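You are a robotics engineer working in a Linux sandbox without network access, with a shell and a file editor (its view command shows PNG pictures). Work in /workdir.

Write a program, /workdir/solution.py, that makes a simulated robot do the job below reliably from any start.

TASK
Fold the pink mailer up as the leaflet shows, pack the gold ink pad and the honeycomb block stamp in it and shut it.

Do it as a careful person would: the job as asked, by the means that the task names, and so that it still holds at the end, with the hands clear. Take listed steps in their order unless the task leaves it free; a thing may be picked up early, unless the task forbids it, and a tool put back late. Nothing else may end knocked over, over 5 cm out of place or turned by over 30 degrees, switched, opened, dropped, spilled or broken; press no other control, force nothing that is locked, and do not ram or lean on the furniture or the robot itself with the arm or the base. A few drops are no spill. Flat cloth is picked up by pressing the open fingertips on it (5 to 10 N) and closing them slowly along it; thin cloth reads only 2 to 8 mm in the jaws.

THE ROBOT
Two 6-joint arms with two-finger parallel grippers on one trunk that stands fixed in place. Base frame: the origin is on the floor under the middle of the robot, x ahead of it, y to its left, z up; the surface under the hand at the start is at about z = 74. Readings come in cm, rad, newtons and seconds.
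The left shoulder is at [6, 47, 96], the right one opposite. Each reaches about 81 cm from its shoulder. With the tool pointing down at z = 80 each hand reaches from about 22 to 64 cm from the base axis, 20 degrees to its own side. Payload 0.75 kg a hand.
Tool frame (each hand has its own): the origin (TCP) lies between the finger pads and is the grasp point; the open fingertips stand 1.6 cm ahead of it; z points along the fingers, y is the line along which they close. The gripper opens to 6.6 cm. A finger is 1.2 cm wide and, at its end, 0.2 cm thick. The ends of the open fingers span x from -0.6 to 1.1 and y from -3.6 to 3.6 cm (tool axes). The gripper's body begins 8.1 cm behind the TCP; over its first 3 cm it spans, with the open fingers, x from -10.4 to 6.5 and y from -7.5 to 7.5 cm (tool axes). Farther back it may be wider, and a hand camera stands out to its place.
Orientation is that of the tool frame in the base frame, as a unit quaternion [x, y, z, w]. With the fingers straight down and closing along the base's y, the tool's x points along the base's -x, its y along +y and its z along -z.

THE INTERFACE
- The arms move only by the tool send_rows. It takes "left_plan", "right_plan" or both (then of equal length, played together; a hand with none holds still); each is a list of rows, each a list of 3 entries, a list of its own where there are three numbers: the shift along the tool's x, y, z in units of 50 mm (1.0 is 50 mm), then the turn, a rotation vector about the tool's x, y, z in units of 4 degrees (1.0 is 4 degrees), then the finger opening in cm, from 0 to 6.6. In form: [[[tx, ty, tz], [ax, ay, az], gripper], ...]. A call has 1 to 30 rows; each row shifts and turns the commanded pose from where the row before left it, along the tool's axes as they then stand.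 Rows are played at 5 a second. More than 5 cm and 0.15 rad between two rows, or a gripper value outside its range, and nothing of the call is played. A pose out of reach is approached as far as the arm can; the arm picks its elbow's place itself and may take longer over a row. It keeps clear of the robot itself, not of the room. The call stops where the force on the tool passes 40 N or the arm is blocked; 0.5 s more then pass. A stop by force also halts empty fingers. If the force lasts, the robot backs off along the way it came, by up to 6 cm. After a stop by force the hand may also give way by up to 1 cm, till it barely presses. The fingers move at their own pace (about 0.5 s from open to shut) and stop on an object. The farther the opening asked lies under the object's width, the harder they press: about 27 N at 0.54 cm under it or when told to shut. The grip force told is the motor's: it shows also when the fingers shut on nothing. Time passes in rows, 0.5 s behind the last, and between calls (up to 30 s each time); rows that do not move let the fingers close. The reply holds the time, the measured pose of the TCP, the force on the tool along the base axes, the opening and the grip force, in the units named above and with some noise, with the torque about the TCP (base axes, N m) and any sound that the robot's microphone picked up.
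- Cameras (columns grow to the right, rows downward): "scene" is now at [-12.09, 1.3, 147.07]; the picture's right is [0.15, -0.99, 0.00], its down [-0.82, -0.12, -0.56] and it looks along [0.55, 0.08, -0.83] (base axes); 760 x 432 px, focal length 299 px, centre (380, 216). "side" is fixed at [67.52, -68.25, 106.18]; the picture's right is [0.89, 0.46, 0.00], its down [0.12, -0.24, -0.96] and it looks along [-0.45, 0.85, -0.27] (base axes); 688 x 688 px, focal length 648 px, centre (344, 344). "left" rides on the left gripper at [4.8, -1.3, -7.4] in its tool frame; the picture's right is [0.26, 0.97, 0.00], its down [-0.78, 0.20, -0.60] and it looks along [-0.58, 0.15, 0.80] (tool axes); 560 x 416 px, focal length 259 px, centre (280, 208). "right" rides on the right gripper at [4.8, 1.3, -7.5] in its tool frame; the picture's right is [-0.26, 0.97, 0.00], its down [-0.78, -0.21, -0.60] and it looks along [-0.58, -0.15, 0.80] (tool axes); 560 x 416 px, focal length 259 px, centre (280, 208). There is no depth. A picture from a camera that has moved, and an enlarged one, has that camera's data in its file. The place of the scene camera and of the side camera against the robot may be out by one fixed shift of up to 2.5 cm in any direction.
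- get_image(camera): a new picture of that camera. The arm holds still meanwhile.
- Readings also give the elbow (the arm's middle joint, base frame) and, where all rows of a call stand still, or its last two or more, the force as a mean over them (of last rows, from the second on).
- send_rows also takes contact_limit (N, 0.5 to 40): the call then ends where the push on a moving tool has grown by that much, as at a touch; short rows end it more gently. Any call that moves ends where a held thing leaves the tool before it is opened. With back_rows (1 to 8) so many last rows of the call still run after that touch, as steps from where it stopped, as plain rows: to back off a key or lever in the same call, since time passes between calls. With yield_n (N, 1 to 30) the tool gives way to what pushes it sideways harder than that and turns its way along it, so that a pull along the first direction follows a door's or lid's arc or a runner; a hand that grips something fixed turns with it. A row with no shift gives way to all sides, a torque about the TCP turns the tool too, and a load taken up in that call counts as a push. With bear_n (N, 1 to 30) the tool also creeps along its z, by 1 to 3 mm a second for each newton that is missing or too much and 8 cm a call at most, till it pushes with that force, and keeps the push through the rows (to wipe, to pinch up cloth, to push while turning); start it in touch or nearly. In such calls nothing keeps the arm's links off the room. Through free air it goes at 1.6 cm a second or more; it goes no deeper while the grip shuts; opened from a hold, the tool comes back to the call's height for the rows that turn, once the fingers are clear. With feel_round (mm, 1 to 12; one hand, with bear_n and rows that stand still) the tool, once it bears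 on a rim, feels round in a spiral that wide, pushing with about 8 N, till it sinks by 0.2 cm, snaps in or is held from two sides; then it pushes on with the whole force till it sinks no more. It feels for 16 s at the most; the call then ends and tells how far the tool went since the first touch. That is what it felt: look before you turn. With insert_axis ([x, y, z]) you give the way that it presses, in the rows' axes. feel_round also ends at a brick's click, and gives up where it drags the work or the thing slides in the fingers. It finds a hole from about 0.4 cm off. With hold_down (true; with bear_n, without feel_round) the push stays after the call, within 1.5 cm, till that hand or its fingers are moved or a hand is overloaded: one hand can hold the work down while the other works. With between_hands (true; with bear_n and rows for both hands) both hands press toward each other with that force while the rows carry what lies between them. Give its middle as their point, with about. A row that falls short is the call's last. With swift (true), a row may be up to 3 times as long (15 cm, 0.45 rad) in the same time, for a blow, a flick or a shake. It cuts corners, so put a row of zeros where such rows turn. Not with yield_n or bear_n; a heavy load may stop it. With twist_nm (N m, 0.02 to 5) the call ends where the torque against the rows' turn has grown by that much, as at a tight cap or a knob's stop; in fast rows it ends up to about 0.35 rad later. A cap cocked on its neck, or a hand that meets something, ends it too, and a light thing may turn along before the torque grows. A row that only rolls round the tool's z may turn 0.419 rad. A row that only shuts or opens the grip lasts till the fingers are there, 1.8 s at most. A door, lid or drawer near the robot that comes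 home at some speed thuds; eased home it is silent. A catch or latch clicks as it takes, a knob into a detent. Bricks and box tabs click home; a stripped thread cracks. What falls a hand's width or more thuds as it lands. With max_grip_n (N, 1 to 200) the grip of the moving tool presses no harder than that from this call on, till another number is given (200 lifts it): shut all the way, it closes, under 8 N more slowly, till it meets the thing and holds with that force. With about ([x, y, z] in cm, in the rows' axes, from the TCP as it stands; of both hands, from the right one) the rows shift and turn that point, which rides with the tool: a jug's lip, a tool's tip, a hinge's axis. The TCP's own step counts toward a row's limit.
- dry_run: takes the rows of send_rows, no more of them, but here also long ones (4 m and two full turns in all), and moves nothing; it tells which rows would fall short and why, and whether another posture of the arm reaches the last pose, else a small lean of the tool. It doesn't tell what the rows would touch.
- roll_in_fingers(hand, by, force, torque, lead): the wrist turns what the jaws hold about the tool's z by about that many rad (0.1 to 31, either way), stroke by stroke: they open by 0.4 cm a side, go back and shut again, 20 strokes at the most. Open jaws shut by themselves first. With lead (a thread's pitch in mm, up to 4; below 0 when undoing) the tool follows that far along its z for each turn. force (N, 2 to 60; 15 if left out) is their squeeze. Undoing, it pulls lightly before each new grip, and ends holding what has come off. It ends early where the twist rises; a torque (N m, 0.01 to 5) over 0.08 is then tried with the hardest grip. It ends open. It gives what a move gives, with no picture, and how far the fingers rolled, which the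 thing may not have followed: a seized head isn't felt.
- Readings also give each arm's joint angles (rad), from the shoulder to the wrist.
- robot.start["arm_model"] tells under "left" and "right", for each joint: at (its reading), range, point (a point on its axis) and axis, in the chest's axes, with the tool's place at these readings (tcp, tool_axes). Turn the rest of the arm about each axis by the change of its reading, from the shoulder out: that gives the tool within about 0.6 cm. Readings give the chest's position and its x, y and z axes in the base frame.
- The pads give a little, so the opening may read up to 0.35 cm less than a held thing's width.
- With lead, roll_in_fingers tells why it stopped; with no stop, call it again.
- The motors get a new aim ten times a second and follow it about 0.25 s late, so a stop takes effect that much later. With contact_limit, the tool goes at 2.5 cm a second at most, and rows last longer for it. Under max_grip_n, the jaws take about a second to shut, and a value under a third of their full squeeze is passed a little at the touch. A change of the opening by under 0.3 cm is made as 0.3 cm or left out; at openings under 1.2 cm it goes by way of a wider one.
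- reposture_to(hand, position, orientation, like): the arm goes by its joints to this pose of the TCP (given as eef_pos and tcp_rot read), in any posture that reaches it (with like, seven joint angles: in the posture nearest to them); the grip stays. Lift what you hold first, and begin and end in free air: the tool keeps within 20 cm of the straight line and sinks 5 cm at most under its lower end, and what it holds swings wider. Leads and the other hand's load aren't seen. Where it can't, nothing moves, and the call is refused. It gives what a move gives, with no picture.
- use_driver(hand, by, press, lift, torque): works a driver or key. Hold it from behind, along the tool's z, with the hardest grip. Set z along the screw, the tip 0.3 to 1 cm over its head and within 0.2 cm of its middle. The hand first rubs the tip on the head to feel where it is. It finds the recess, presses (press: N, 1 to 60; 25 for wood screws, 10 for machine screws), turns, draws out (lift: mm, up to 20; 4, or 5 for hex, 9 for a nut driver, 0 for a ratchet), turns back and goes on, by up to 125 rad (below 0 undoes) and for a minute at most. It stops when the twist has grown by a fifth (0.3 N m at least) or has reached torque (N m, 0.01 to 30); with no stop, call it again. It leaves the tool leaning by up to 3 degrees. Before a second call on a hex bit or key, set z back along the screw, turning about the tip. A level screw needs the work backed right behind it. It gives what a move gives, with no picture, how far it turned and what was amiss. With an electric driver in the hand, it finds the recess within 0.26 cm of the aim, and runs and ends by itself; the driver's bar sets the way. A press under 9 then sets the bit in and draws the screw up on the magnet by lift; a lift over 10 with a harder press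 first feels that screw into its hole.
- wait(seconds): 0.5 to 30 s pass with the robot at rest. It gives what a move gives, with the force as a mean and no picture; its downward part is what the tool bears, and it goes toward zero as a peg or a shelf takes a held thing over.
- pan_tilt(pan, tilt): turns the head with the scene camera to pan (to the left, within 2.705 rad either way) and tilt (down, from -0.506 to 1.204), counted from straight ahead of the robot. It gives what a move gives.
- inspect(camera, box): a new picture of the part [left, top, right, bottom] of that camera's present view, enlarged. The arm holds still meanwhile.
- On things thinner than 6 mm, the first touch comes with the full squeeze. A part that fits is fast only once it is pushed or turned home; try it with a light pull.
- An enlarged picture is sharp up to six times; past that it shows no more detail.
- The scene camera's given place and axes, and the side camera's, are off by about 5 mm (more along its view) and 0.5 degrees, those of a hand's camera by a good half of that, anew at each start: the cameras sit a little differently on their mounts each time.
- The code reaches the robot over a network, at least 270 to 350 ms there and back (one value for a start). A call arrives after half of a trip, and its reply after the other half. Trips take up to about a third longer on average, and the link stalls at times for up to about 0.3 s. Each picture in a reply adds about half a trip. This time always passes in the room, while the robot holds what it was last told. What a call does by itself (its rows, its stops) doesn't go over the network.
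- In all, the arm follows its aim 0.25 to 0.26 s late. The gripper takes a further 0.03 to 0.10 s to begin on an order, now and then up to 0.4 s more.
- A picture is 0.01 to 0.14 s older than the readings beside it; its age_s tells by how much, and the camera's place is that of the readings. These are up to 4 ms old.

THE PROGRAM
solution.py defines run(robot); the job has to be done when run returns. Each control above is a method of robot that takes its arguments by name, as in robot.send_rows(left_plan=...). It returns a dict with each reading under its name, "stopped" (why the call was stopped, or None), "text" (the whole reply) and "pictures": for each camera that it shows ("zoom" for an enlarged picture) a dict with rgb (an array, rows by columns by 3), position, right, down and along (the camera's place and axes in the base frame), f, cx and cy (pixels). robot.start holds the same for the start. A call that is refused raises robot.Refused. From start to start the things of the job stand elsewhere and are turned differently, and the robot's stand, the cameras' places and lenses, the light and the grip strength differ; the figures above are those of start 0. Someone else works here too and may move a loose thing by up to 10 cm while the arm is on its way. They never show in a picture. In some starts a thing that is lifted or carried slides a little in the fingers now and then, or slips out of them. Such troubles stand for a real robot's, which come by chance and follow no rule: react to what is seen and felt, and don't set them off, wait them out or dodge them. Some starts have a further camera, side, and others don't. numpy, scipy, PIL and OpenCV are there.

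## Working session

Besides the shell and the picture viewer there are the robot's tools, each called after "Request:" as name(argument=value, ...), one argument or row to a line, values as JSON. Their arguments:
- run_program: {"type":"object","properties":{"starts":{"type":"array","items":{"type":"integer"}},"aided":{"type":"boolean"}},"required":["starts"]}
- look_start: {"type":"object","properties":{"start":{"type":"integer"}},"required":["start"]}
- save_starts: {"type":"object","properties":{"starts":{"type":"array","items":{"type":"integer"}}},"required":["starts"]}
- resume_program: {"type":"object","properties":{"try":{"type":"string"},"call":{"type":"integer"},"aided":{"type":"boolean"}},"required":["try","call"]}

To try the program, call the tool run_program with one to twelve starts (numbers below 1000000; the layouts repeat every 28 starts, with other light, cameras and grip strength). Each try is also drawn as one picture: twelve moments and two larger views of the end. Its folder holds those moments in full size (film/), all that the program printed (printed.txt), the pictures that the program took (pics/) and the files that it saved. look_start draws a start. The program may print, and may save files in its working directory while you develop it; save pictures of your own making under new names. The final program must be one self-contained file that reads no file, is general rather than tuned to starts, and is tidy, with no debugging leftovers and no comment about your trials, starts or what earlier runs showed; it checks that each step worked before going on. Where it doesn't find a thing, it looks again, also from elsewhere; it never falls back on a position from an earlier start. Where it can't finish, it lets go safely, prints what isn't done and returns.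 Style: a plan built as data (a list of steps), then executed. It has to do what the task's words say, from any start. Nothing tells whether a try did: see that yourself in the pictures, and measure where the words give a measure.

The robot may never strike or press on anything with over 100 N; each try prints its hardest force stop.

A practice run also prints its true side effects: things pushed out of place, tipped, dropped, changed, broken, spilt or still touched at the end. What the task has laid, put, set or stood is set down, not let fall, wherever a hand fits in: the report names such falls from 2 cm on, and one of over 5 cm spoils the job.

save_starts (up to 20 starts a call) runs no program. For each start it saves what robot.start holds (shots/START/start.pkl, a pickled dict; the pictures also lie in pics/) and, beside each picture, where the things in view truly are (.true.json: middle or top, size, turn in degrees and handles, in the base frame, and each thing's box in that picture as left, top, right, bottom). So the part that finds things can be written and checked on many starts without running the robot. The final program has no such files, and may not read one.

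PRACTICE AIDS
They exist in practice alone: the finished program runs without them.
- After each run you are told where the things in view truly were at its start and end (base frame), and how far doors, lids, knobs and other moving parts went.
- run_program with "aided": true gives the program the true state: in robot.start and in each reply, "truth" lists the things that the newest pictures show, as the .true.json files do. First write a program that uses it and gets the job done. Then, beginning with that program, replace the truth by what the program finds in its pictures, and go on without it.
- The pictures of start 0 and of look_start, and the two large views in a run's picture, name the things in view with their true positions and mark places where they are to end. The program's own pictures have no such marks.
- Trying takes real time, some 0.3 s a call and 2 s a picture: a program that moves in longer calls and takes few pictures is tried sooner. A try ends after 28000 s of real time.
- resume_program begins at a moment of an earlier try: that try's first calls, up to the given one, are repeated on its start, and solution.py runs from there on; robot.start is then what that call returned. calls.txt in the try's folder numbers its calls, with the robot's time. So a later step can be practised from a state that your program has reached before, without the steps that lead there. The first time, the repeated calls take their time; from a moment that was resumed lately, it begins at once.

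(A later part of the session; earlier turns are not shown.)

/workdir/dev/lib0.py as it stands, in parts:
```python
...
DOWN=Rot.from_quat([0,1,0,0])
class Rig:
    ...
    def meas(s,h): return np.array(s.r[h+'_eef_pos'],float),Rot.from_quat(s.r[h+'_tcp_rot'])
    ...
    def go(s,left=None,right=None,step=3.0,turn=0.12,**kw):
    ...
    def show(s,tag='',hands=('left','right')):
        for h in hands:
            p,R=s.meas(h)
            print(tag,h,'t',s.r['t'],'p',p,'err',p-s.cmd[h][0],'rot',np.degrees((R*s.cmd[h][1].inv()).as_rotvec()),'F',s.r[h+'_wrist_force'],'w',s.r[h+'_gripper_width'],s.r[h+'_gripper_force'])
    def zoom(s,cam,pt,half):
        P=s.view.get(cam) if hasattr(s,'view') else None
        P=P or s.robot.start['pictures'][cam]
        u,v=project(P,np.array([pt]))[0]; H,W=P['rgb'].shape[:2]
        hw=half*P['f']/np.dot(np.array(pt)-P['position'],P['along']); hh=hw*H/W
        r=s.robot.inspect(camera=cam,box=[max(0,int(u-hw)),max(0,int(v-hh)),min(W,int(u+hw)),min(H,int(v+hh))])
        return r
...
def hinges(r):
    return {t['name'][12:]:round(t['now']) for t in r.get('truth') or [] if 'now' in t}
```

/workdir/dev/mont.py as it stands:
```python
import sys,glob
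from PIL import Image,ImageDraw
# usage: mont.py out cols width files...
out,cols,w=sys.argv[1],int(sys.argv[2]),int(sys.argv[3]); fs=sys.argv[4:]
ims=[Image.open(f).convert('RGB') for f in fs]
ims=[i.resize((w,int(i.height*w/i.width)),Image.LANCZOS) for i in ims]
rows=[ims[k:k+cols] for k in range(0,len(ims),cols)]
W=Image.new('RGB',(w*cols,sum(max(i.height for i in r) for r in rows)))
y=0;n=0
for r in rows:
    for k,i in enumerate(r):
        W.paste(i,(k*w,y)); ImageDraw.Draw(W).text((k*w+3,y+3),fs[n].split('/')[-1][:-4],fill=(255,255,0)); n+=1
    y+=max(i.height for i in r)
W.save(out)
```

View /workdir/dev/m1.png

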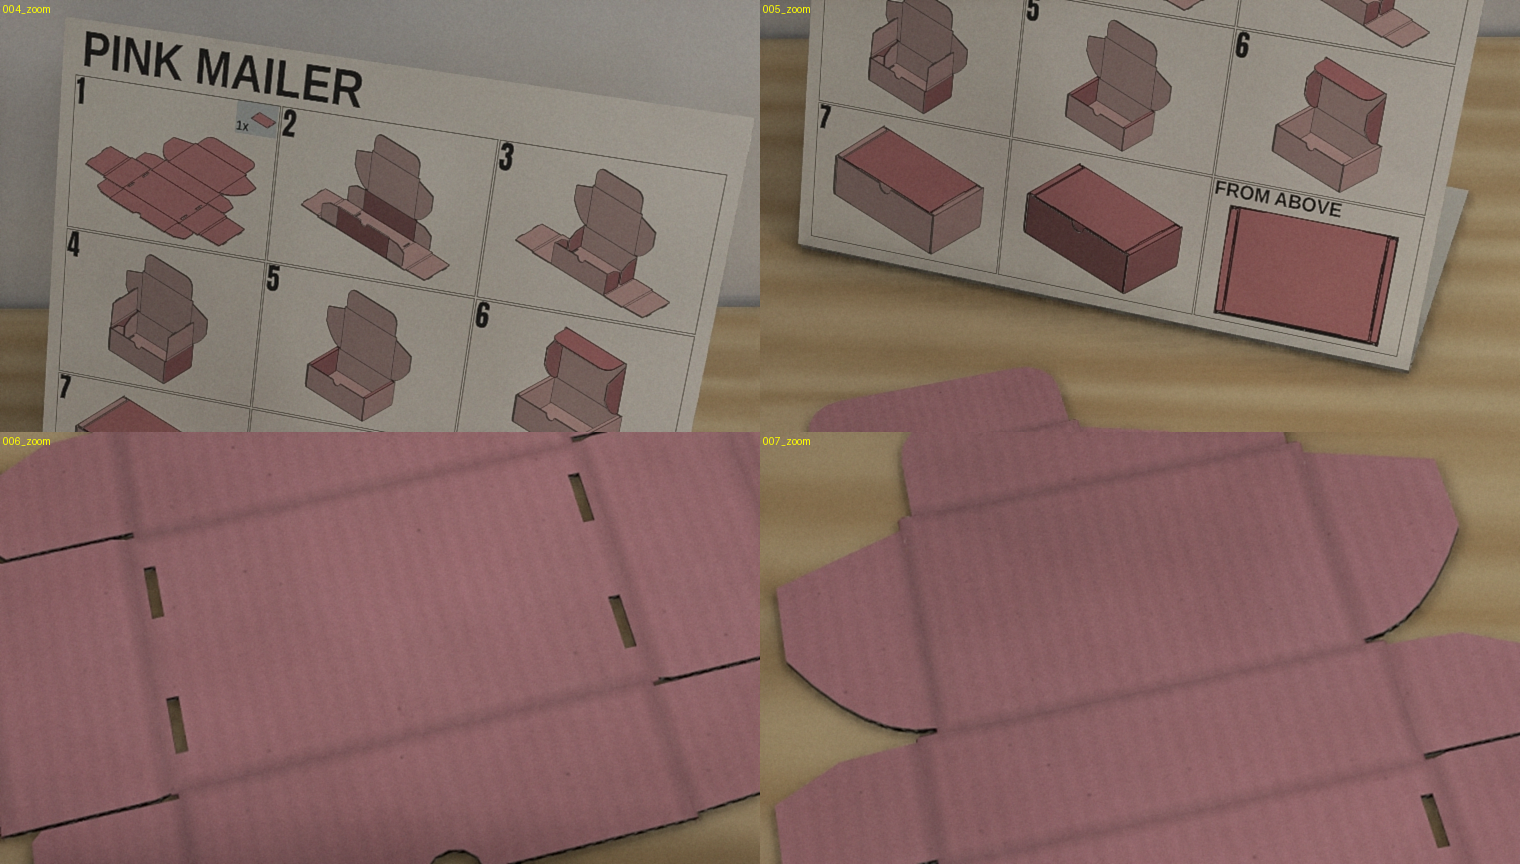

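View /workdir/dev/m2.png

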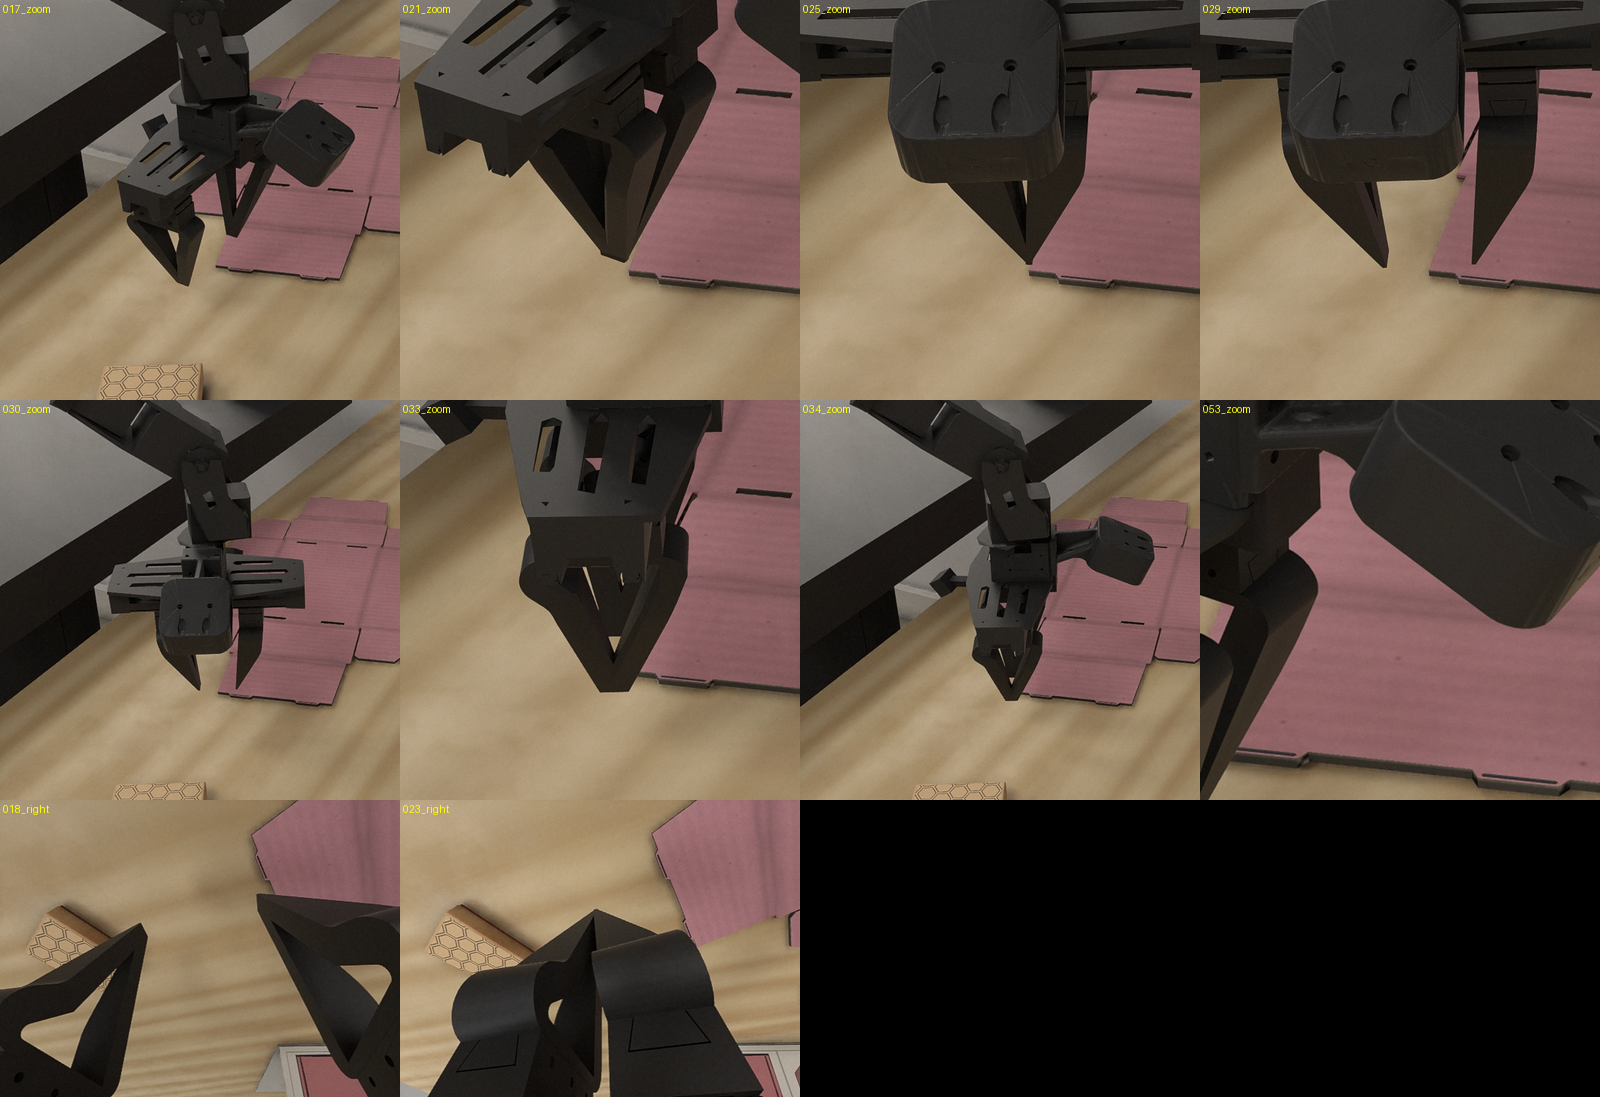

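```bash
cd /workdir; cat >> dev/lib0.py <<'E'
TZ=74.0
class Frame:
    def __init__(s,c,yaw): s.c=np.array([c[0],c[1],TZ]); s.R=Rot.from_euler('z',yaw,degrees=True); s.yaw=yaw
    def p(s,q): return s.c+s.R.apply(np.array(q,float))
    def inv(s,p): return s.R.inv().apply(np.array(p,float)-s.c)
def ori(az,tilt,roll=0):
    # fingers lean toward azimuth az (deg) by tilt; roll 0: closing line level, big camera on top
    return Rot.from_euler('z',az,degrees=True)*Rot.from_euler('y',-tilt,degrees=True)*DOWN*Rot.from_euler('z',roll,degrees=True)
def tip(F,q,az,tilt,roll=0,g=0,off=(0,0,1.6)):
    R=F.R*ori(az,tilt,roll)
    return (F.p(q)-R.apply(off),R,g)
def truthframe(r):
    m=[t for t in r['truth'] if t['name']=='pink mailer'][0]
    return Frame(m['centre'],m['yaw'])
def tipnow(g,h,F,off=(0,0,1.6)):
    p,R=g.meas(h); return F.inv(p+R.apply(off))
def snap(g,F,q=(0,0,3),half=22,cam='scene',tag=''):
    r=g.zoom(cam,F.p(q),half); m=[t for t in r.get('truth') or [] if t['name']=='pink mailer']
    print(tag,'H',{k:v for k,v in hinges(r).items() if v},m and (m[0]['centre'],m[0]['yaw'],m[0]['tilt']))
    return r
E
cat > dev/e2.py <<'E'
def run(robot):
    g=Rig(robot); F=truthframe(robot.start)
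    robot.pan_tilt(pan=0,tilt=0.95)
    r=robot.get_image(camera='scene'); g.view={'scene':r['pictures']['scene']}
    g.go(left=[tip(F,(3,0,15),0,35),tip(F,(3,0,2),0,35)],right=[tip(F,(24,0,15),180,45,90),tip(F,(24,0,2),180,45,90)]); g.show()
    g.go(left=[tip(F,(3,0,-0.7),0,35)],right=[tip(F,(24,0,-0.6),180,45,90)],step=0.7); g.show()
    print(tipnow(g,'left',F),tipnow(g,'right',F))
    snap(g,F,(22,0,0),8,'side')
    for x in [23,22,21.5,21,20.5]:
        g.go(right=[tip(F,(x,0,-0.4),180,45,90)],step=0.5); g.show(str(x),['right']); print(tipnow(g,'right',F))
        snap(g,F,(20,0,0),8,'side')
    for x,z in [(20.5,0.5),(20.5,1.2),(20,2),(19,3),(17,5),(14,7),(10,8)]:
        g.go(right=[tip(F,(x,0,z),180,45,90)],step=0.5); g.show(str((x,z)),['right']); print(tipnow(g,'right',F))
        snap(g,F,(18,0,3),12,'side')
    g.go(right=[tip(F,(24,0,12),180,45,90)])
    snap(g,F); robot.wait(seconds=5); snap(g,F)
E
cat dev/lib0.py dev/e2.py > solution.py
```

```text
(no output)
```

Request:
run_program(
  starts=[26],
  aided=true,
)

```text
start 26: the program ran to its end; ended at 41 s after 33 calls; force stops 0; side effects: parcel is still touched; picture: runs/005_start26/film.png
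truly, at the start (base frame, cm): pink mailer middle [36.3, 9.0, 74.1], turned -75.0 degrees; gold ink pad middle [50.1, 33.1, 74.9], turned 103.0 degrees; pink mailer inside top [36.7, 9.1, 74.3], turned -75.0 degrees; honeycomb block stamp middle [41.5, -29.4, 74.9], turned -62.0 degrees; pink mailer right front ear middle [30.9, -4.5, 74.1], turned to -0.0 degrees (shut 90.0, open 0.0); pink mailer front wall middle [27.7, 6.7, 74.1], turned to 0.0 degrees (shut 90.0, open 0.0); pink mailer right outer wall middle [39.6, -3.0, 74.1], turned to -0.0 degrees (shut 90.0, open 0.0); pink mailer right wall top middle [40.5, -6.2, 74.1], turned to 0.0 degrees (shut 90.0, open 0.0); pink mailer left wall top middle [32.2, 24.2, 74.1], turned to 0.0 degrees (shut 90.0, open 0.0); pink mailer left inner wall middle [31.3, 27.4, 74.1], turned to 0.0 degrees (shut 90.0, open 0.0); pink mailer left outer wall middle [33.1, 21.0, 74.1], turned to -0.0 degrees (shut 90.0, open 0.0); pink mailer right inner wall middle [41.4, -9.4, 74.1], turned to 0.0 degrees (shut 90.0, open 0.0); pink mailer left back ear middle [41.8, 22.5, 74.1], turned to 0.0 degrees (shut 90.0, open 0.0); pink mailer left front ear middle [24.8, 17.9, 74.1], turned to -0.0 degrees (shut 90.0, open 0.0); pink mailer right back ear middle [47.9, 0.1, 74.1], turned to 0.0 degrees (shut 90.0, open 0.0); pink mailer left lid wing middle [50.8, 23.8, 74.1], turned to 0.0 degrees (shut 90.0, open 0.0)
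truly, at the end (base frame, cm): pink mailer middle [36.9, 8.2, 74.1], turned -74.0 degrees; gold ink pad middle [50.1, 33.1, 74.9], turned 103.0 degrees; pink mailer inside top [37.3, 8.3, 74.3], turned -74.0 degrees; honeycomb block stamp middle [41.5, -29.4, 74.9], turned -62.0 degrees; pink mailer front wall middle [28.3, 5.8, 74.2], turned to 0.2 degrees (shut 90.0, open 0.0); pink mailer right outer wall middle [40.2, -3.8, 74.2], turned to 0.0 degrees (shut 90.0, open 0.0); pink mailer back wall middle [45.5, 10.6, 74.1], turned to 0.0 degrees (shut 90.0, open 0.0); pink mailer right front ear middle [31.5, -5.4, 74.2], turned to 0.0 degrees (shut 90.0, open 0.0); pink mailer right wall top middle [41.1, -7.0, 74.2], turned to -0.1 degrees (shut 90.0, open 0.0); pink mailer right inner wall middle [42.0, -10.2, 74.2], turned to 0.0 degrees (shut 90.0, open 0.0); pink mailer right back ear middle [48.5, -0.6, 74.2], turned to 0.0 degrees (shut 90.0, open 0.0); pink mailer left outer wall middle [33.6, 20.1, 74.2], turned to 0.1 degrees (shut 90.0, open 0.0); pink mailer left front ear middle [25.3, 17.0, 74.2], turned to -0.0 degrees (shut 90.0, open 0.0); pink mailer left back ear middle [42.3, 21.7, 74.2], turned to 0.0 degrees (shut 90.0, open 0.0); pink mailer left wall top middle [32.7, 23.4, 74.2], turned to -0.0 degrees (shut 90.0, open 0.0); pink mailer lid middle [54.0, 12.9, 74.2], turned to -0.0 degrees (shut 90.0, open 0.0)
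truly, parts that move: pink mailer right front ear turns from 90 (shut) to 0 (open) degrees: -0 at the start, -0 to -0 on the way, 0 at the end; pink mailer front wall turns from 90 (shut) to 0 (open) degrees: 0 at the start, 0 to 0.2 on the way, 0.2 at the end; pink mailer right outer wall turns from 90 (shut) to 0 (open) degrees: -0 at the start, -0 to 0.2 on the way, 0 at the end; pink mailer right wall top turns from 90 (shut) to 0 (open) degrees: 0 at the start, -0.1 to 0 on the way, -0.1 at the end; pink mailer left wall top turns from 90 (shut) to 0 (open) degrees: 0 at the start, 0 to 0 on the way, -0 at the end; pink mailer left inner wall turns from 90 (shut) to 0 (open) degrees: 0 at the start, 0 to 0 on the way, 0 at the end; pink mailer left outer wall turns from 90 (shut) to 0 (open) degrees: -0 at the start, -0 to 0.1 on the way, 0.1 at the end; pink mailer right inner wall turns from 90 (shut) to 0 (open) degrees: 0 at the start, 0 to 0 on the way, 0 at the end
1  6.3  76.83] err [ 0.67 -0.69  2.22] rot [-1.96 -1.28  0.16] F [-7.8, 10.9, 23.2] w 0.0 25.6
 right t 7.8 p [ 42.61 -15.06  75.01] err [-0.19  0.22  0.48] rot [ 0.62  0.48 -0.04] F [-5.7, -3.9, 7.4] w 0.0 22.2
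[3.89 0.49 1.56] [23.73 -0.14 -0.11]
 H {} ([36.8, 8.3, 74.1], -75.0, 0)
23 right t 9.7 p [ 42.8  -14.82  75.01] err [ 0.25 -0.51  0.28] rot [ 0.63  0.44 -0.55] F [-3.7, -4.0, 3.0] w 0.0 22.8
[23.55  0.12 -0.11]
 H {} ([36.8, 8.3, 74.1], -75.0, 0)
22 right t 11.5 p [ 42.58 -13.96  75.03] err [ 0.29 -0.62  0.3 ] rot [ 0.63  0.38 -0.69] F [-4.6, -8.5, 6.8] w 0.0 22.8
[22.66  0.13 -0.09]
 H {} ([36.8, 8.3, 74.1], -75.0, 0)
21.5 right t 13.0 p [ 42.96 -13.83  75.03] err [ 0.8  -0.97  0.3 ] rot [ 0.49  0.   -1.35] F [-4.2, -7.8, 4.2] w 0.0 22.9
[22.64  0.55 -0.09]
 H {} ([36.8, 8.3, 74.1], -75.0, 0)
21 right t 14.6 p [ 43.19 -13.77  75.03] err [ 1.16 -1.39  0.3 ] rot [ 0.35 -0.09 -1.76] F [-3.5, -8.5, 6.2] w 0.0 23.2
[22.64  0.8  -0.1 ]
 H {} ([36.8, 8.3, 74.1], -75.0, 0)
20.5 right t 16.1 p [ 43.45 -13.67  75.03] err [ 1.55 -1.78  0.3 ] rot [ 0.37 -0.24 -2.31] F [-1.7, -10.6, 6.7] w 0.0 22.2
[22.61  1.09 -0.1 ]
 H {} ([36.8, 8.3, 74.1], -75.0, 0)
(20.5, 0.5) right t 17.9 p [ 43.42 -13.7   75.03] err [ 1.52 -1.81 -0.6 ] rot [-0.05  0.66 -2.8 ] F [1.7, -8.8, 0.8] w 0.0 22.8
[22.64  1.04 -0.1 ]
 H {} ([36.8, 8.3, 74.1], -75.0, 0)
(20.5, 1.2) right t 19.6 p [ 41.9  -12.06  75.51] err [ 0.   -0.17 -0.82] rot [-0.05  0.89 -0.33] F [3.0, 2.1, -4.8] w 0.0 23.2
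[20.66 -0.05  0.38]
 H {} ([36.8, 8.3, 74.1], -75.0, 0)
(20, 2) right t 21.4 p [ 41.61 -11.39  76.33] err [-0.16  0.02 -0.8 ] rot [ 0.17  1.13 -0.24] F [4.2, 1.6, -4.7] w 0.0 22.4
[19.93 -0.16  1.21]
 H {} ([36.8, 8.3, 74.1], -75.0, 0)
(19, 3) right t 23.4 p [ 41.13 -10.54  77.23] err [-0.38 -0.09 -0.9 ] rot [-0.11  1.31 -0.15] F [2.5, 0.2, -4.5] w 0.0 22.4
[18.99 -0.41  2.1 ]
 H {} ([36.9, 8.3, 74.1], -74.0, 0)
(17, 5) right t 25.9 p [40.62 -8.78 79.1 ] err [-0.37 -0.27 -1.03] rot [-0.25  1.55 -0.17] F [-1.2, -0.3, -4.7] w 0.0 23.0
[17.16 -0.46  3.97]
 H {} ([36.9, 8.2, 74.1], -74.0, 0)
(14, 7) right t 28.9 p [39.79 -5.92 81.01] err [-0.43 -0.3  -1.12] rot [-0.4   1.59 -0.03] F [0.5, 0.0, -3.9] w 0.0 22.6
[14.18 -0.52  5.88]
 H {} ([36.9, 8.2, 74.1], -74.0, 0)
(10, 8) right t 32.0 p [39.09 -1.88 83.2 ] err [-0.09 -0.13  0.07] rot [0.25 0.49 0.11] F [-5.0, -5.3, 2.2] w 0.0 22.6
[10.09 -0.13  8.08]
 H {} ([36.9, 8.2, 74.1], -74.0, 0)
 H {} ([36.9, 8.2, 74.1], -74.0, 0)
 H {} ([36.9, 8.2, 74.1], -74.0, 0)
```

```bash
cd /workdir; head -5 runs/005_start26/printed.txt; cd runs/005_start26/pics; Z=($(ls *zoom.png)); python3 /workdir/dev/mont.py /workdir/dev/m1.png 4 380 ${Z[0]} ${Z[2]} ${Z[5]} ${Z[6]} ${Z[7]} ${Z[9]} ${Z[12]} ${Z[13]}
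```

```text
 left t 6.1 p [37.01  6.73 77.89] err [ 0.17 -0.26  0.58] rot [-0.07 -0.36 -0.15] F [-0.1, 0.7, 2.3] w 0.0 25.6
 right t 6.1 p [ 42.43 -15.15  77.5 ] err [-0.37  0.13  0.37] rot [0.51 0.48 0.22] F [-4.6, -2.4, 3.4] w 0.0 23.1
 left t 7.8 p [37.51  6.3  76.83] err [ 0.67 -0.69  2.22] rot [-1.96 -1.28  0.16] F [-7.8, 10.9, 23.2] w 0.0 25.6
 right t 7.8 p [ 42.61 -15.06  75.01] err [-0.19  0.22  0.48] rot [ 0.62  0.48 -0.04] F [-5.7, -3.9, 7.4] w 0.0 22.2
[3.89 0.49 1.56] [23.73 -0.14 -0.11]
```

View /workdir/dev/m1.png

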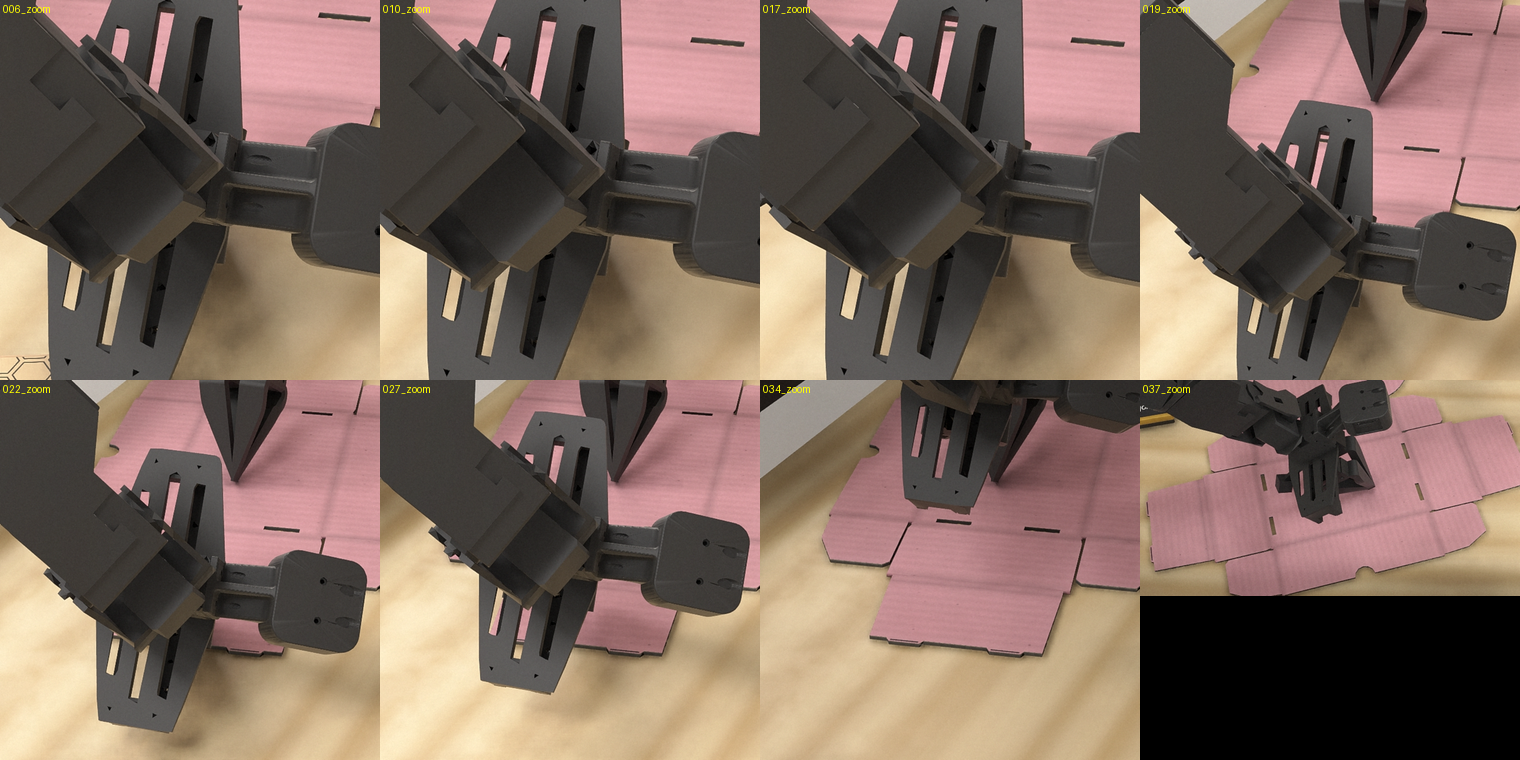

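```bash
cd /workdir; cat >> dev/lib0.py <<'E'
def H(g): return {k:v for k,v in hinges(g.r).items() if v}
def touch(g,h,F,xy,az,tilt,roll,grip,off,z0=2.0):
    # descend until the reading stops following; returns read height at touch
    z=z0; last=None
    while z>-3:
        z-=0.5
        g.go(**{h:[tip(F,(xy[0],xy[1],z),az,tilt,roll,grip,off)]})
        zm=tipnow(g,h,F,off)[2]
        if last is not None and last-zm<0.12 and zm-z>0.7: return zm
        last=zm
    return zm
E
cat > dev/e3.py <<'E'
def run(robot):
    g=Rig(robot); F=truthframe(robot.start)
    robot.pan_tilt(pan=0,tilt=0.95)
    r=robot.get_image(camera='scene'); g.view={'scene':r['pictures']['scene']}
    g.go(left=[tip(F,(0,0,15),0,35),tip(F,(0,0,3),0,35)],right=[tip(F,(24,0,15),180,45,90,3)])
    zl=touch(g,'left',F,(0,0),0,35,0,0,(0,0,1.6),3); print('zl',zl); g.show('',['left'])
    for tilt,push in [(45,1.0),(25,1.0),(5,1.0)]:
        F=truthframe(snap(g,F))
        R=F.R*ori(180,tilt,90); sg=1 if R.apply([0,1,0])[0]*F.R.apply([1,0,0])[0]+R.apply([0,1,0])[1]*F.R.apply([1,0,0])[1]>0 else -1
        off=(0,sg*1.5,1.6); T=lambda x,z:tip(F,(x,0,z),180,tilt,90,3,off)
        g.go(right=[T(24,6),T(24,2)])
        zc=touch(g,'right',F,(24,0),180,tilt,90,3,off); print('tilt',tilt,'zc',zc)
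        last=None
        for x in np.arange(23.5,19,-0.5):
            g.go(right=[T(x,zc-0.3)]); q=tipnow(g,'right',F,off); print(x,q,g.r['right_wrist_force'],H(g))
            if q[0]-x>push+0.3: break
        robot.get_image(camera='right')
        for dx,z in [(0,0.5),(0,1.0),(0,1.5),(0,2.2),(-0.5,3)]:
            g.go(right=[T(x+dx,zc+z)],step=0.5); q=tipnow(g,'right',F,off); print((x+dx,z),q,g.r['right_wrist_force'],H(g))
            if z in (1.0,2.2): snap(g,F,(18,0,0),9)
        g.go(right=[T(24,6)])
    snap(g,F)
E
cat dev/lib0.py dev/e3.py > solution.py
```

```text
(no output)
```

Request:
run_program(
  starts=[26],
  aided=true,
)

```text
start 26: the program ran to its end; ended at 88 s after 83 calls; force stops 0; side effects: parcel is still touched; picture: runs/006_start26/film.png
truly, at the start (base frame, cm): pink mailer middle [36.3, 9.0, 74.1], turned -75.0 degrees; gold ink pad middle [50.1, 33.1, 74.9], turned 103.0 degrees; pink mailer inside top [36.7, 9.1, 74.3], turned -75.0 degrees; honeycomb block stamp middle [41.5, -29.4, 74.9], turned -62.0 degrees; pink mailer right front ear middle [30.9, -4.5, 74.1], turned to -0.0 degrees (shut 90.0, open 0.0); pink mailer front wall middle [27.7, 6.7, 74.1], turned to 0.0 degrees (shut 90.0, open 0.0); pink mailer right outer wall middle [39.6, -3.0, 74.1], turned to -0.0 degrees (shut 90.0, open 0.0); pink mailer right wall top middle [40.5, -6.2, 74.1], turned to 0.0 degrees (shut 90.0, open 0.0); pink mailer left wall top middle [32.2, 24.2, 74.1], turned to 0.0 degrees (shut 90.0, open 0.0); pink mailer left inner wall middle [31.3, 27.4, 74.1], turned to 0.0 degrees (shut 90.0, open 0.0); pink mailer left outer wall middle [33.1, 21.0, 74.1], turned to -0.0 degrees (shut 90.0, open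 0.0); pink mailer right inner wall middle [41.4, -9.4, 74.1], turned to 0.0 degrees (shut 90.0, open 0.0); pink mailer left back ear middle [41.8, 22.5, 74.1], turned to 0.0 degrees (shut 90.0, open 0.0); pink mailer left front ear middle [24.8, 17.9, 74.1], turned to -0.0 degrees (shut 90.0, open 0.0); pink mailer right back ear middle [47.9, 0.1, 74.1], turned to 0.0 degrees (shut 90.0, open 0.0); pink mailer left lid wing middle [50.8, 23.8, 74.1], turned to 0.0 degrees (shut 90.0, open 0.0)
truly, at the end (base frame, cm): pink mailer middle [36.7, 8.8, 74.1], turned -74.0 degrees; gold ink pad middle [50.1, 33.1, 74.9], turned 103.0 degrees; pink mailer inside top [37.1, 8.9, 74.3], turned -74.0 degrees; honeycomb block stamp middle [41.5, -29.4, 74.9], turned -62.0 degrees; pink mailer right inner wall middle [42.1, -9.5, 74.2], turned to 0.6 degrees (shut 90.0, open 0.0); pink mailer front wall middle [28.1, 6.3, 74.2], turned to 0.1 degrees (shut 90.0, open 0.0); pink mailer right wall top middle [41.2, -6.3, 74.2], turned to 0.6 degrees (shut 90.0, open 0.0); pink mailer back wall middle [45.3, 11.4, 74.1], turned to 0.0 degrees (shut 90.0, open 0.0); pink mailer right outer wall middle [40.2, -3.1, 74.1], turned to 0.0 degrees (shut 90.0, open 0.0); pink mailer left outer wall middle [33.2, 20.7, 74.2], turned to 0.2 degrees (shut 90.0, open 0.0); pink mailer left front ear middle [25.0, 17.5, 74.2], turned to 0.0 degrees (shut 90.0, open 0.0); pink mailer right front ear middle [31.5, -4.8, 74.2], turned to 0.0 degrees (shut 90.0, open 0.0); pink mailer left back ear middle [41.9, 22.5, 74.2], turned to 0.0 degrees (shut 90.0, open 0.0); pink mailer right back ear middle [48.4, 0.2, 74.2], turned to 0.0 degrees (shut 90.0, open 0.0); pink mailer left wall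 top middle [32.3, 24.0, 74.2], turned to -0.0 degrees (shut 90.0, open 0.0); pink mailer lid middle [53.7, 13.8, 74.1], turned to -0.0 degrees (shut 90.0, open 0.0)
truly, parts that move: pink mailer right front ear turns from 90 (shut) to 0 (open) degrees: -0 at the start, -0 to -0 on the way, 0 at the end; pink mailer front wall turns from 90 (shut) to 0 (open) degrees: 0 at the start, 0 to 0.1 on the way, 0.1 at the end; pink mailer right outer wall turns from 90 (shut) to 0 (open) degrees: -0 at the start, -0 to 4.7 on the way, 0 at the end; pink mailer right wall top turns from 90 (shut) to 0 (open) degrees: 0 at the start, -0.2 to 7.4 on the way, 0.6 at the end; pink mailer left wall top turns from 90 (shut) to 0 (open) degrees: 0 at the start, 0 to 0 on the way, -0 at the end; pink mailer left inner wall turns from 90 (shut) to 0 (open) degrees: 0 at the start, 0 to 0 on the way, -0 at the end; pink mailer left outer wall turns from 90 (shut) to 0 (open) degrees: -0 at the start, -0 to 0.2 on the way, 0.2 at the end; pink mailer right inner wall turns from 90 (shut) to 0 (open) degrees: 0 at the start, 0 to 7.5 on the way, 0.6 at the end
all top': 1}
(np.float64(20.0), 2.2) [21.68  0.69  1.19] [6.8, -2.9, -5.3] {'right inner wall': 4, 'right wall top': 4}
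 H {'right inner wall': 4, 'right wall top': 4} ([36.5, 8.7, 74.1], -75.0, 0)
(np.float64(19.5), 3) [21.54  0.7   1.89] [3.7, -6.4, -4.5] {'right inner wall': 8, 'right wall top': 7, 'right outer wall': 1}
 H {} ([36.6, 8.7, 74.1], -75.0, 0)
tilt 25 zc -0.013094396597807645
23.5 [23.74  0.01  0.01] [-5.8, -4.5, 2.4] {}
23.0 [22.98 -0.11  0.01] [-6.3, -4.2, 3.7] {}
22.5 [22.73 -0.05  0.02] [-5.6, -5.6, 4.1] {}
22.0 [21.89 -0.18  0.02] [-4.5, -4.6, 2.8] {}
21.5 [21.85 -0.04 -0.  ] [-6.6, -7.1, 3.8] {}
21.0 [21.82  0.12  0.03] [-8.2, -9.1, 6.8] {}
20.5 [21.78  0.25  0.04] [-6.8, -11.1, 4.7] {}
20.0 [21.68  0.48  0.02] [-7.5, -13.6, 6.1] {}
(np.float64(20.0), 0.5) [21.69  0.51  0.07] [-1.9, -9.0, -0.4] {}
(np.float64(20.0), 1.0) [21.71  0.51  0.12] [1.3, -5.4, -3.0] {}
 H {} ([36.7, 8.8, 74.1], -74.0, 0)
(np.float64(20.0), 1.5) [21.7   0.48  0.54] [4.2, -2.6, -5.2] {'right inner wall': 1, 'right wall top': 1, 'right outer wall': 2}
(np.float64(20.0), 2.2) [21.66  0.49  1.27] [6.1, -2.2, -4.9] {'right inner wall': 2, 'right wall top': 3, 'right outer wall': 3}
 H {'right inner wall': 3, 'right wall top': 3, 'right outer wall': 3} ([36.7, 8.8, 74.1], -74.0, 0)
(np.float64(19.5), 3) [21.54  0.43  1.93] [2.9, -5.5, -4.0] {'right inner wall': 5, 'right wall top': 6, 'right outer wall': 4}
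 H {} ([36.7, 8.8, 74.1], -74.0, 0)
tilt 5 zc 0.04061080328668254
23.5 [23.81  0.12  0.05] [-4.5, -5.5, 1.2] {}
23.0 [23.35  0.11  0.07] [-5.5, -6.5, 2.8] {}
22.5 [23.    0.16  0.07] [-5.8, -6.9, 2.3] {}
22.0 [22.32  0.08  0.06] [-4.4, -7.3, 3.0] {}
21.5 [21.86  0.08  0.1 ] [-5.5, -7.3, 3.8] {}
21.0 [21.84  0.08  0.08] [-6.7, -9.8, 4.7] {}
20.5 [21.82  0.14  0.09] [-9.0, -13.2, 7.5] {}
(np.float64(20.5), 0.5) [21.84  0.15  0.14] [-1.9, -7.0, -0.6] {}
(np.float64(20.5), 1.0) [21.84  0.16  0.22] [1.1, -3.4, -3.5] {}
 H {} ([36.7, 8.8, 74.1], -74.0, 0)
(np.float64(20.5), 1.5) [21.88  0.09  0.53] [2.4, -2.7, -4.5] {'right outer wall': 2}
(np.float64(20.5), 2.2) [21.8   0.05  1.21] [5.7, -0.4, -4.3] {'right inner wall': 2, 'right wall top': 2, 'right outer wall': 4}
 H {'right inner wall': 2, 'right wall top': 2, 'right outer wall': 4} ([36.7, 8.8, 74.1], -74.0, 0)
(np.float64(20.0), 3) [21.71  0.07  1.9 ] [1.3, -4.3, -3.5] {'right inner wall': 4, 'right wall top': 4, 'right outer wall': 5}
 H {'right inner wall': 1, 'right wall top': 1} ([36.7, 8.8, 74.1], -74.0, 0)
```

```bash
cd /workdir; cat > dev/e4.py <<'E'
def ang(g,n):
    return [t['now'] for t in g.r['truth'] if t['name']=='pink mailer '+n][0]
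def run(robot):
    g=Rig(robot); F=truthframe(robot.start)
    robot.pan_tilt(pan=0,tilt=0.95)
    g.go(left=[([35,40,105],DOWN,0)],right=[([35,-40,105],DOWN,3)])
    r=robot.get_image(camera='scene'); g.view={'scene':r['pictures']['scene']}
    g.go(left=[tip(F,(-2,-3,15),0,35),tip(F,(-2,-3,3),0,35)],right=[tip(F,(17,-8.5,15),180,10,90,3)])
    zl=touch(g,'left',F,(-2,-3),0,35,0,0,(0,0,1.6),3); print('zl',zl); g.show('',['left'])
    F=truthframe(g.r); y=-8.3
    def T(x,z,tilt=10): return tip(F,(x,y,z),180,tilt,90,3,(0,1.5*sg,1.6))
    R=ori(180,10,90); sg=1 if R.apply([0,1,0])[0]>0 else -1
    off=(0,1.5*sg,1.6)
    g.go(right=[T(16,6),T(16,2)])
    zc=touch(g,'right',F,(16,y),180,10,90,3,off); print('zc',zc)
    def st(tag): print(tag,tipnow(g,'right',F,off),g.r['right_wrist_force'],ang(g,'right front ear'),H(g))
    for top in [30,60]:
        g.go(right=[T(16,zc-0.3),T(12.8,zc-0.3)],step=0.7); st('push')
        for a in range(15,top+1,15):
            rr=4.0; g.go(right=[T(9+rr*np.cos(np.radians(a)),zc+0.9+rr*np.sin(np.radians(a)))],step=0.5); st(a)
        snap(g,F,(12,y,0),9)
        g.go(right=[T(17,5)]); st('rel'); g.r=robot.wait(seconds=3); st('rel3')
        g.go(right=[T(17,2),T(17,zc-0.3)],step=1)
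    for top in [60,90,120,150]:
        g.go(right=[T(16,zc+0.2,40),T(13,zc+0.3,40)],step=1); st('under')
        x=9+2.5/np.tan(np.radians(top))+0.3
        g.go(right=[T(12,2.5,40),T(max(x,9.5),3,40),T(x,3,40)],step=1); st(top)
        snap(g,F,(12,y,0),9)
        g.go(right=[T(max(x,12),4,40),T(17,4,40)]); st('rel'); g.r=robot.wait(seconds=5); st('rel5')
    g.r=robot.wait(seconds=30); st('rel35')
    snap(g,F)
E
cat dev/lib0.py dev/e4.py > solution.py
```

```text
(no output)
```

Request:
run_program(
  starts=[26],
  aided=true,
)

```text
start 26: the program ran to its end; ended at 136 s after 54 calls; force stops 0; side effects: parcel is still touched; picture: runs/007_start26/film.png
truly, at the start (base frame, cm): pink mailer middle [36.3, 9.0, 74.1], turned -75.0 degrees; gold ink pad middle [50.1, 33.1, 74.9], turned 103.0 degrees; pink mailer inside top [36.7, 9.1, 74.3], turned -75.0 degrees; honeycomb block stamp middle [41.5, -29.4, 74.9], turned -62.0 degrees; pink mailer right front ear middle [30.9, -4.5, 74.1], turned to -0.0 degrees (shut 90.0, open 0.0); pink mailer front wall middle [27.7, 6.7, 74.1], turned to 0.0 degrees (shut 90.0, open 0.0); pink mailer right outer wall middle [39.6, -3.0, 74.1], turned to -0.0 degrees (shut 90.0, open 0.0); pink mailer right wall top middle [40.5, -6.2, 74.1], turned to 0.0 degrees (shut 90.0, open 0.0); pink mailer left wall top middle [32.2, 24.2, 74.1], turned to 0.0 degrees (shut 90.0, open 0.0); pink mailer left inner wall middle [31.3, 27.4, 74.1], turned to 0.0 degrees (shut 90.0, open 0.0); pink mailer left outer wall middle [33.1, 21.0, 74.1], turned to -0.0 degrees (shut 90.0, open 0.0); pink mailer right inner wall middle [41.4, -9.4, 74.1], turned to 0.0 degrees (shut 90.0, open 0.0);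 pink mailer left back ear middle [41.8, 22.5, 74.1], turned to 0.0 degrees (shut 90.0, open 0.0); pink mailer left front ear middle [24.8, 17.9, 74.1], turned to -0.0 degrees (shut 90.0, open 0.0); pink mailer right back ear middle [47.9, 0.1, 74.1], turned to 0.0 degrees (shut 90.0, open 0.0); pink mailer left lid wing middle [50.8, 23.8, 74.1], turned to 0.0 degrees (shut 90.0, open 0.0)
truly, at the end (base frame, cm): pink mailer middle [36.7, 8.6, 74.1], turned -74.0 degrees; gold ink pad middle [50.1, 33.1, 74.9], turned 103.0 degrees; pink mailer inside top [37.0, 8.7, 74.3], turned -74.0 degrees; honeycomb block stamp middle [41.5, -29.4, 74.9], turned -62.0 degrees; pink mailer front wall middle [28.1, 6.2, 74.1], turned to 0.0 degrees (shut 90.0, open 0.0); pink mailer right front ear middle [30.8, -3.3, 76.6], turned to 71.1 degrees (shut 90.0, open 0.0); pink mailer right wall top middle [40.9, -6.6, 74.2], turned to -0.0 degrees (shut 90.0, open 0.0); pink mailer left front ear middle [25.1, 17.4, 74.2], turned to 0.0 degrees (shut 90.0, open 0.0); pink mailer right inner wall middle [41.8, -9.8, 74.2], turned to -0.0 degrees (shut 90.0, open 0.0); pink mailer right outer wall middle [40.0, -3.4, 74.2], turned to 0.0 degrees (shut 90.0, open 0.0); pink mailer left outer wall middle [33.3, 20.5, 74.2], turned to 0.0 degrees (shut 90.0, open 0.0); pink mailer back wall middle [45.3, 11.0, 74.2], turned to -0.0 degrees (shut 90.0, open 0.0); pink mailer left wall top middle [32.4, 23.8, 74.2], turned to -0.0 degrees (shut 90.0, open 0.0); pink mailer left back ear middle [42.0, 22.1, 74.2], turned to 0.0 degrees (shut 90.0, open 0.0); pink mailer left inner wall middle [31.5, 27.0, 74.2], turned to -0.0 degrees (shut 90.0, open 0.0); pink mailer right back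 ear middle [48.3, -0.2, 74.2], turned to -0.0 degrees (shut 90.0, open 0.0)
truly, parts that move: pink mailer right front ear turns from 90 (shut) to 0 (open) degrees: -0 at the start, -0 to 143.7 on the way, 71.1 at the end; pink mailer front wall turns from 90 (shut) to 0 (open) degrees: 0 at the start, 0 to 1.4 on the way, 0 at the end; pink mailer right outer wall turns from 90 (shut) to 0 (open) degrees: -0 at the start, -0 to -0 on the way, 0 at the end; pink mailer right wall top turns from 90 (shut) to 0 (open) degrees: 0 at the start, 0 to 0 on the way, -0 at the end; pink mailer left wall top turns from 90 (shut) to 0 (open) degrees: 0 at the start, 0 to 0 on the way, -0 at the end; pink mailer left inner wall turns from 90 (shut) to 0 (open) degrees: 0 at the start, 0 to 0 on the way, -0 at the end; pink mailer left outer wall turns from 90 (shut) to 0 (open) degrees: -0 at the start, -0 to -0 on the way, 0 at the end; pink mailer right inner wall turns from 90 (shut) to 0 (open) degrees: 0 at the start, 0 to 0 on the way, -0 at the end
4.2] 6.2 {'right front ear': 6}
30 [14.26 -8.21  1.68] [1.1, -6.9, -5.0] 16.7 {'right front ear': 17}
 H {'right front ear': 17} ([36.5, 8.7, 74.1], -75.0, 0)
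rel [16.77 -8.44  4.51] [4.9, 6.4, -3.9] 4.1 {'right front ear': 4}
rel3 [16.8  -8.53  4.52] [4.8, 6.1, -2.9] 4.1 {'right front ear': 4}
push [14.4  -8.01  0.12] [-7.6, -21.1, 13.8] 4.0 {'right front ear': 4}
15 [14.37 -8.01  0.94] [2.7, -4.8, -4.1] 12.5 {'right front ear': 12}
30 [14.15 -8.    1.78] [1.4, -6.0, -3.0] 21.9 {'right front ear': 22}
45 [13.5  -7.94  2.85] [1.1, -6.2, -2.1] 36.4 {'right front ear': 36}
60 [11.6  -8.3   3.81] [0.1, -3.1, -2.8] 61.4 {'right front ear': 61}
 H {'right front ear': 62} ([36.6, 8.7, 74.1], -75.0, 0)
rel [16.76 -8.35  4.38] [4.6, 6.1, -3.8] 29.1 {'right front ear': 29}
rel3 [16.81 -8.43  4.46] [4.5, 5.6, -1.6] 29.1 {'right front ear': 29}
under [12.97 -8.3   0.76] [-3.8, -4.5, 3.3] 20.8 {'right front ear': 21}
60 [11.17 -8.58  2.21] [0.1, -3.2, -2.9] 47.9 {'right front ear': 48}
 H {'right front ear': 48} ([36.6, 8.7, 74.1], -75.0, 0)
rel [16.53 -8.28  3.7 ] [5.1, 4.3, -4.3] 26.2 {'front wall': 1, 'right front ear': 26}
rel5 [16.61 -8.42  3.71] [4.6, 3.1, -3.7] 26.2 {'front wall': 1, 'right front ear': 26}
under [12.87 -8.37  0.69] [-4.0, -4.2, 2.4] 26.2 {'right front ear': 26, 'front wall': 1}
90 [ 9.68 -8.4   2.85] [-3.2, -5.0, 0.2] 78.8 {'right front ear': 79, 'front wall': 1}
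 H {'right front ear': 79, 'front wall': 1} ([36.6, 8.6, 74.1], -75.0, 0)
rel [16.61 -8.24  3.62] [4.7, 4.9, -4.3] 39.2 {'front wall': 1, 'right front ear': 39}
rel5 [16.64 -8.34  3.74] [4.0, 4.5, -4.1] 39.2 {'front wall': 1, 'right front ear': 39}
under [12.96 -8.23  0.74] [-3.4, -5.5, 3.0] 67.2 {'right front ear': 67}
120 [ 8.12 -8.22  3.32] [-3.2, -7.3, 2.6] 109.4 {'right front ear': 109, 'front wall': 1}
 H {'right front ear': 110, 'front wall': 1} ([36.6, 8.6, 74.1], -75.0, 0)
rel [16.66 -8.34  3.55] [5.2, 4.0, -5.0] 57.8 {'right front ear': 58}
rel5 [16.69 -8.45  3.6 ] [5.0, 3.9, -4.1] 57.8 {'right front ear': 58}
under [13.   -8.31  0.87] [-4.4, -5.1, 2.9] 67.5 {'right front ear': 68}
150 [ 5.32 -8.21  3.14] [-2.9, -6.7, 3.8] 143.4 {'right front ear': 143}
 H {'right front ear': 144} ([36.6, 8.6, 74.1], -75.0, 0)
rel [16.7  -8.34  3.6 ] [4.2, 4.4, -4.7] 71.1 {'right front ear': 71}
rel5 [16.77 -8.47  3.66] [3.7, 3.6, -3.7] 71.1 {'right front ear': 71}
rel35 [16.78 -8.48  3.88] [2.5, 1.3, -2.4] 71.1 {'right front ear': 71}
 H {'right front ear': 71} ([36.7, 8.6, 74.1], -74.0, 0)
```

```bash
cd /workdir; grep -h "^zl\|^zc\|left t" runs/006_start26/printed.txt runs/007_start26/printed.txt
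cat > dev/vis0.py <<'E'
import json,numpy as np,cv2
from PIL import Image
def load(f):
    P=json.load(open(f[:-4]+'.json')); P={k:(np.array(v) if isinstance(v,list) else v) for k,v in P.items()}
    P['rgb']=np.array(Image.open(f).convert('RGB')); return P
def project(P,X):
    d=np.asarray(X,float)-P['position']; z=d@P['along']
    return np.stack([P['cx']+P['f']*(d@P['right'])/z,P['cy']+P['f']*(d@P['down'])/z],-1)
def rect(P,c,yaw,x0,x1,y0,y1,s,z=74.3):
    xs,ys=np.meshgrid(np.arange(x0,x1,1/s),np.arange(y1,y0,-1/s)); a=np.radians(yaw)
    X=np.stack([c[0]+xs*np.cos(a)-ys*np.sin(a),c[1]+xs*np.sin(a)+ys*np.cos(a),0*xs+z],-1)
    uv=project(P,X).astype(np.float32)
    return cv2.remap(P['rgb'],uv[...,0]-0.5,uv[...,1]-0.5,cv2.INTER_CUBIC)
E
cat > dev/t1.py <<'E'
from vis0 import *
P=load('../runs/003_start26/pics/006_zoom.png')
s=28
im=rect(P,(36.3,9.0),-75,-24,24,-14,31,s).copy()
for x in range(-24,24,2): cv2.line(im,((x+24)*s,0),((x+24)*s,12),(0,0,255),1); cv2.putText(im,str(x),((x+24)*s+2,24),0,0.4,(0,0,255))
for y in range(-14,31,2): cv2.line(im,(0,(31-y)*s),(12,(31-y)*s),(0,0,255),1); cv2.putText(im,str(y),(14,(31-y)*s+4),0,0.4,(0,0,255))
Image.fromarray(im).save('m1.png')
E
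cd dev; python3 t1.py
```

```text
zl 1.494596501749129
 left t 11.2 p [36.34  9.58 76.79] err [ 0.28 -0.31  0.98] rot [-0.81 -0.61  0.15] F [-5.8, 5.3, 13.3] w 0.0 25.3
zl 1.3907913351105208
 left t 14.8 p [32.93 10.92 76.69] err [ 0.28 -0.12  0.88] rot [-0.53 -0.73 -0.05] F [-4.9, 6.8, 14.0] w 0.0 25.2
zc 0.12128858113483432
```

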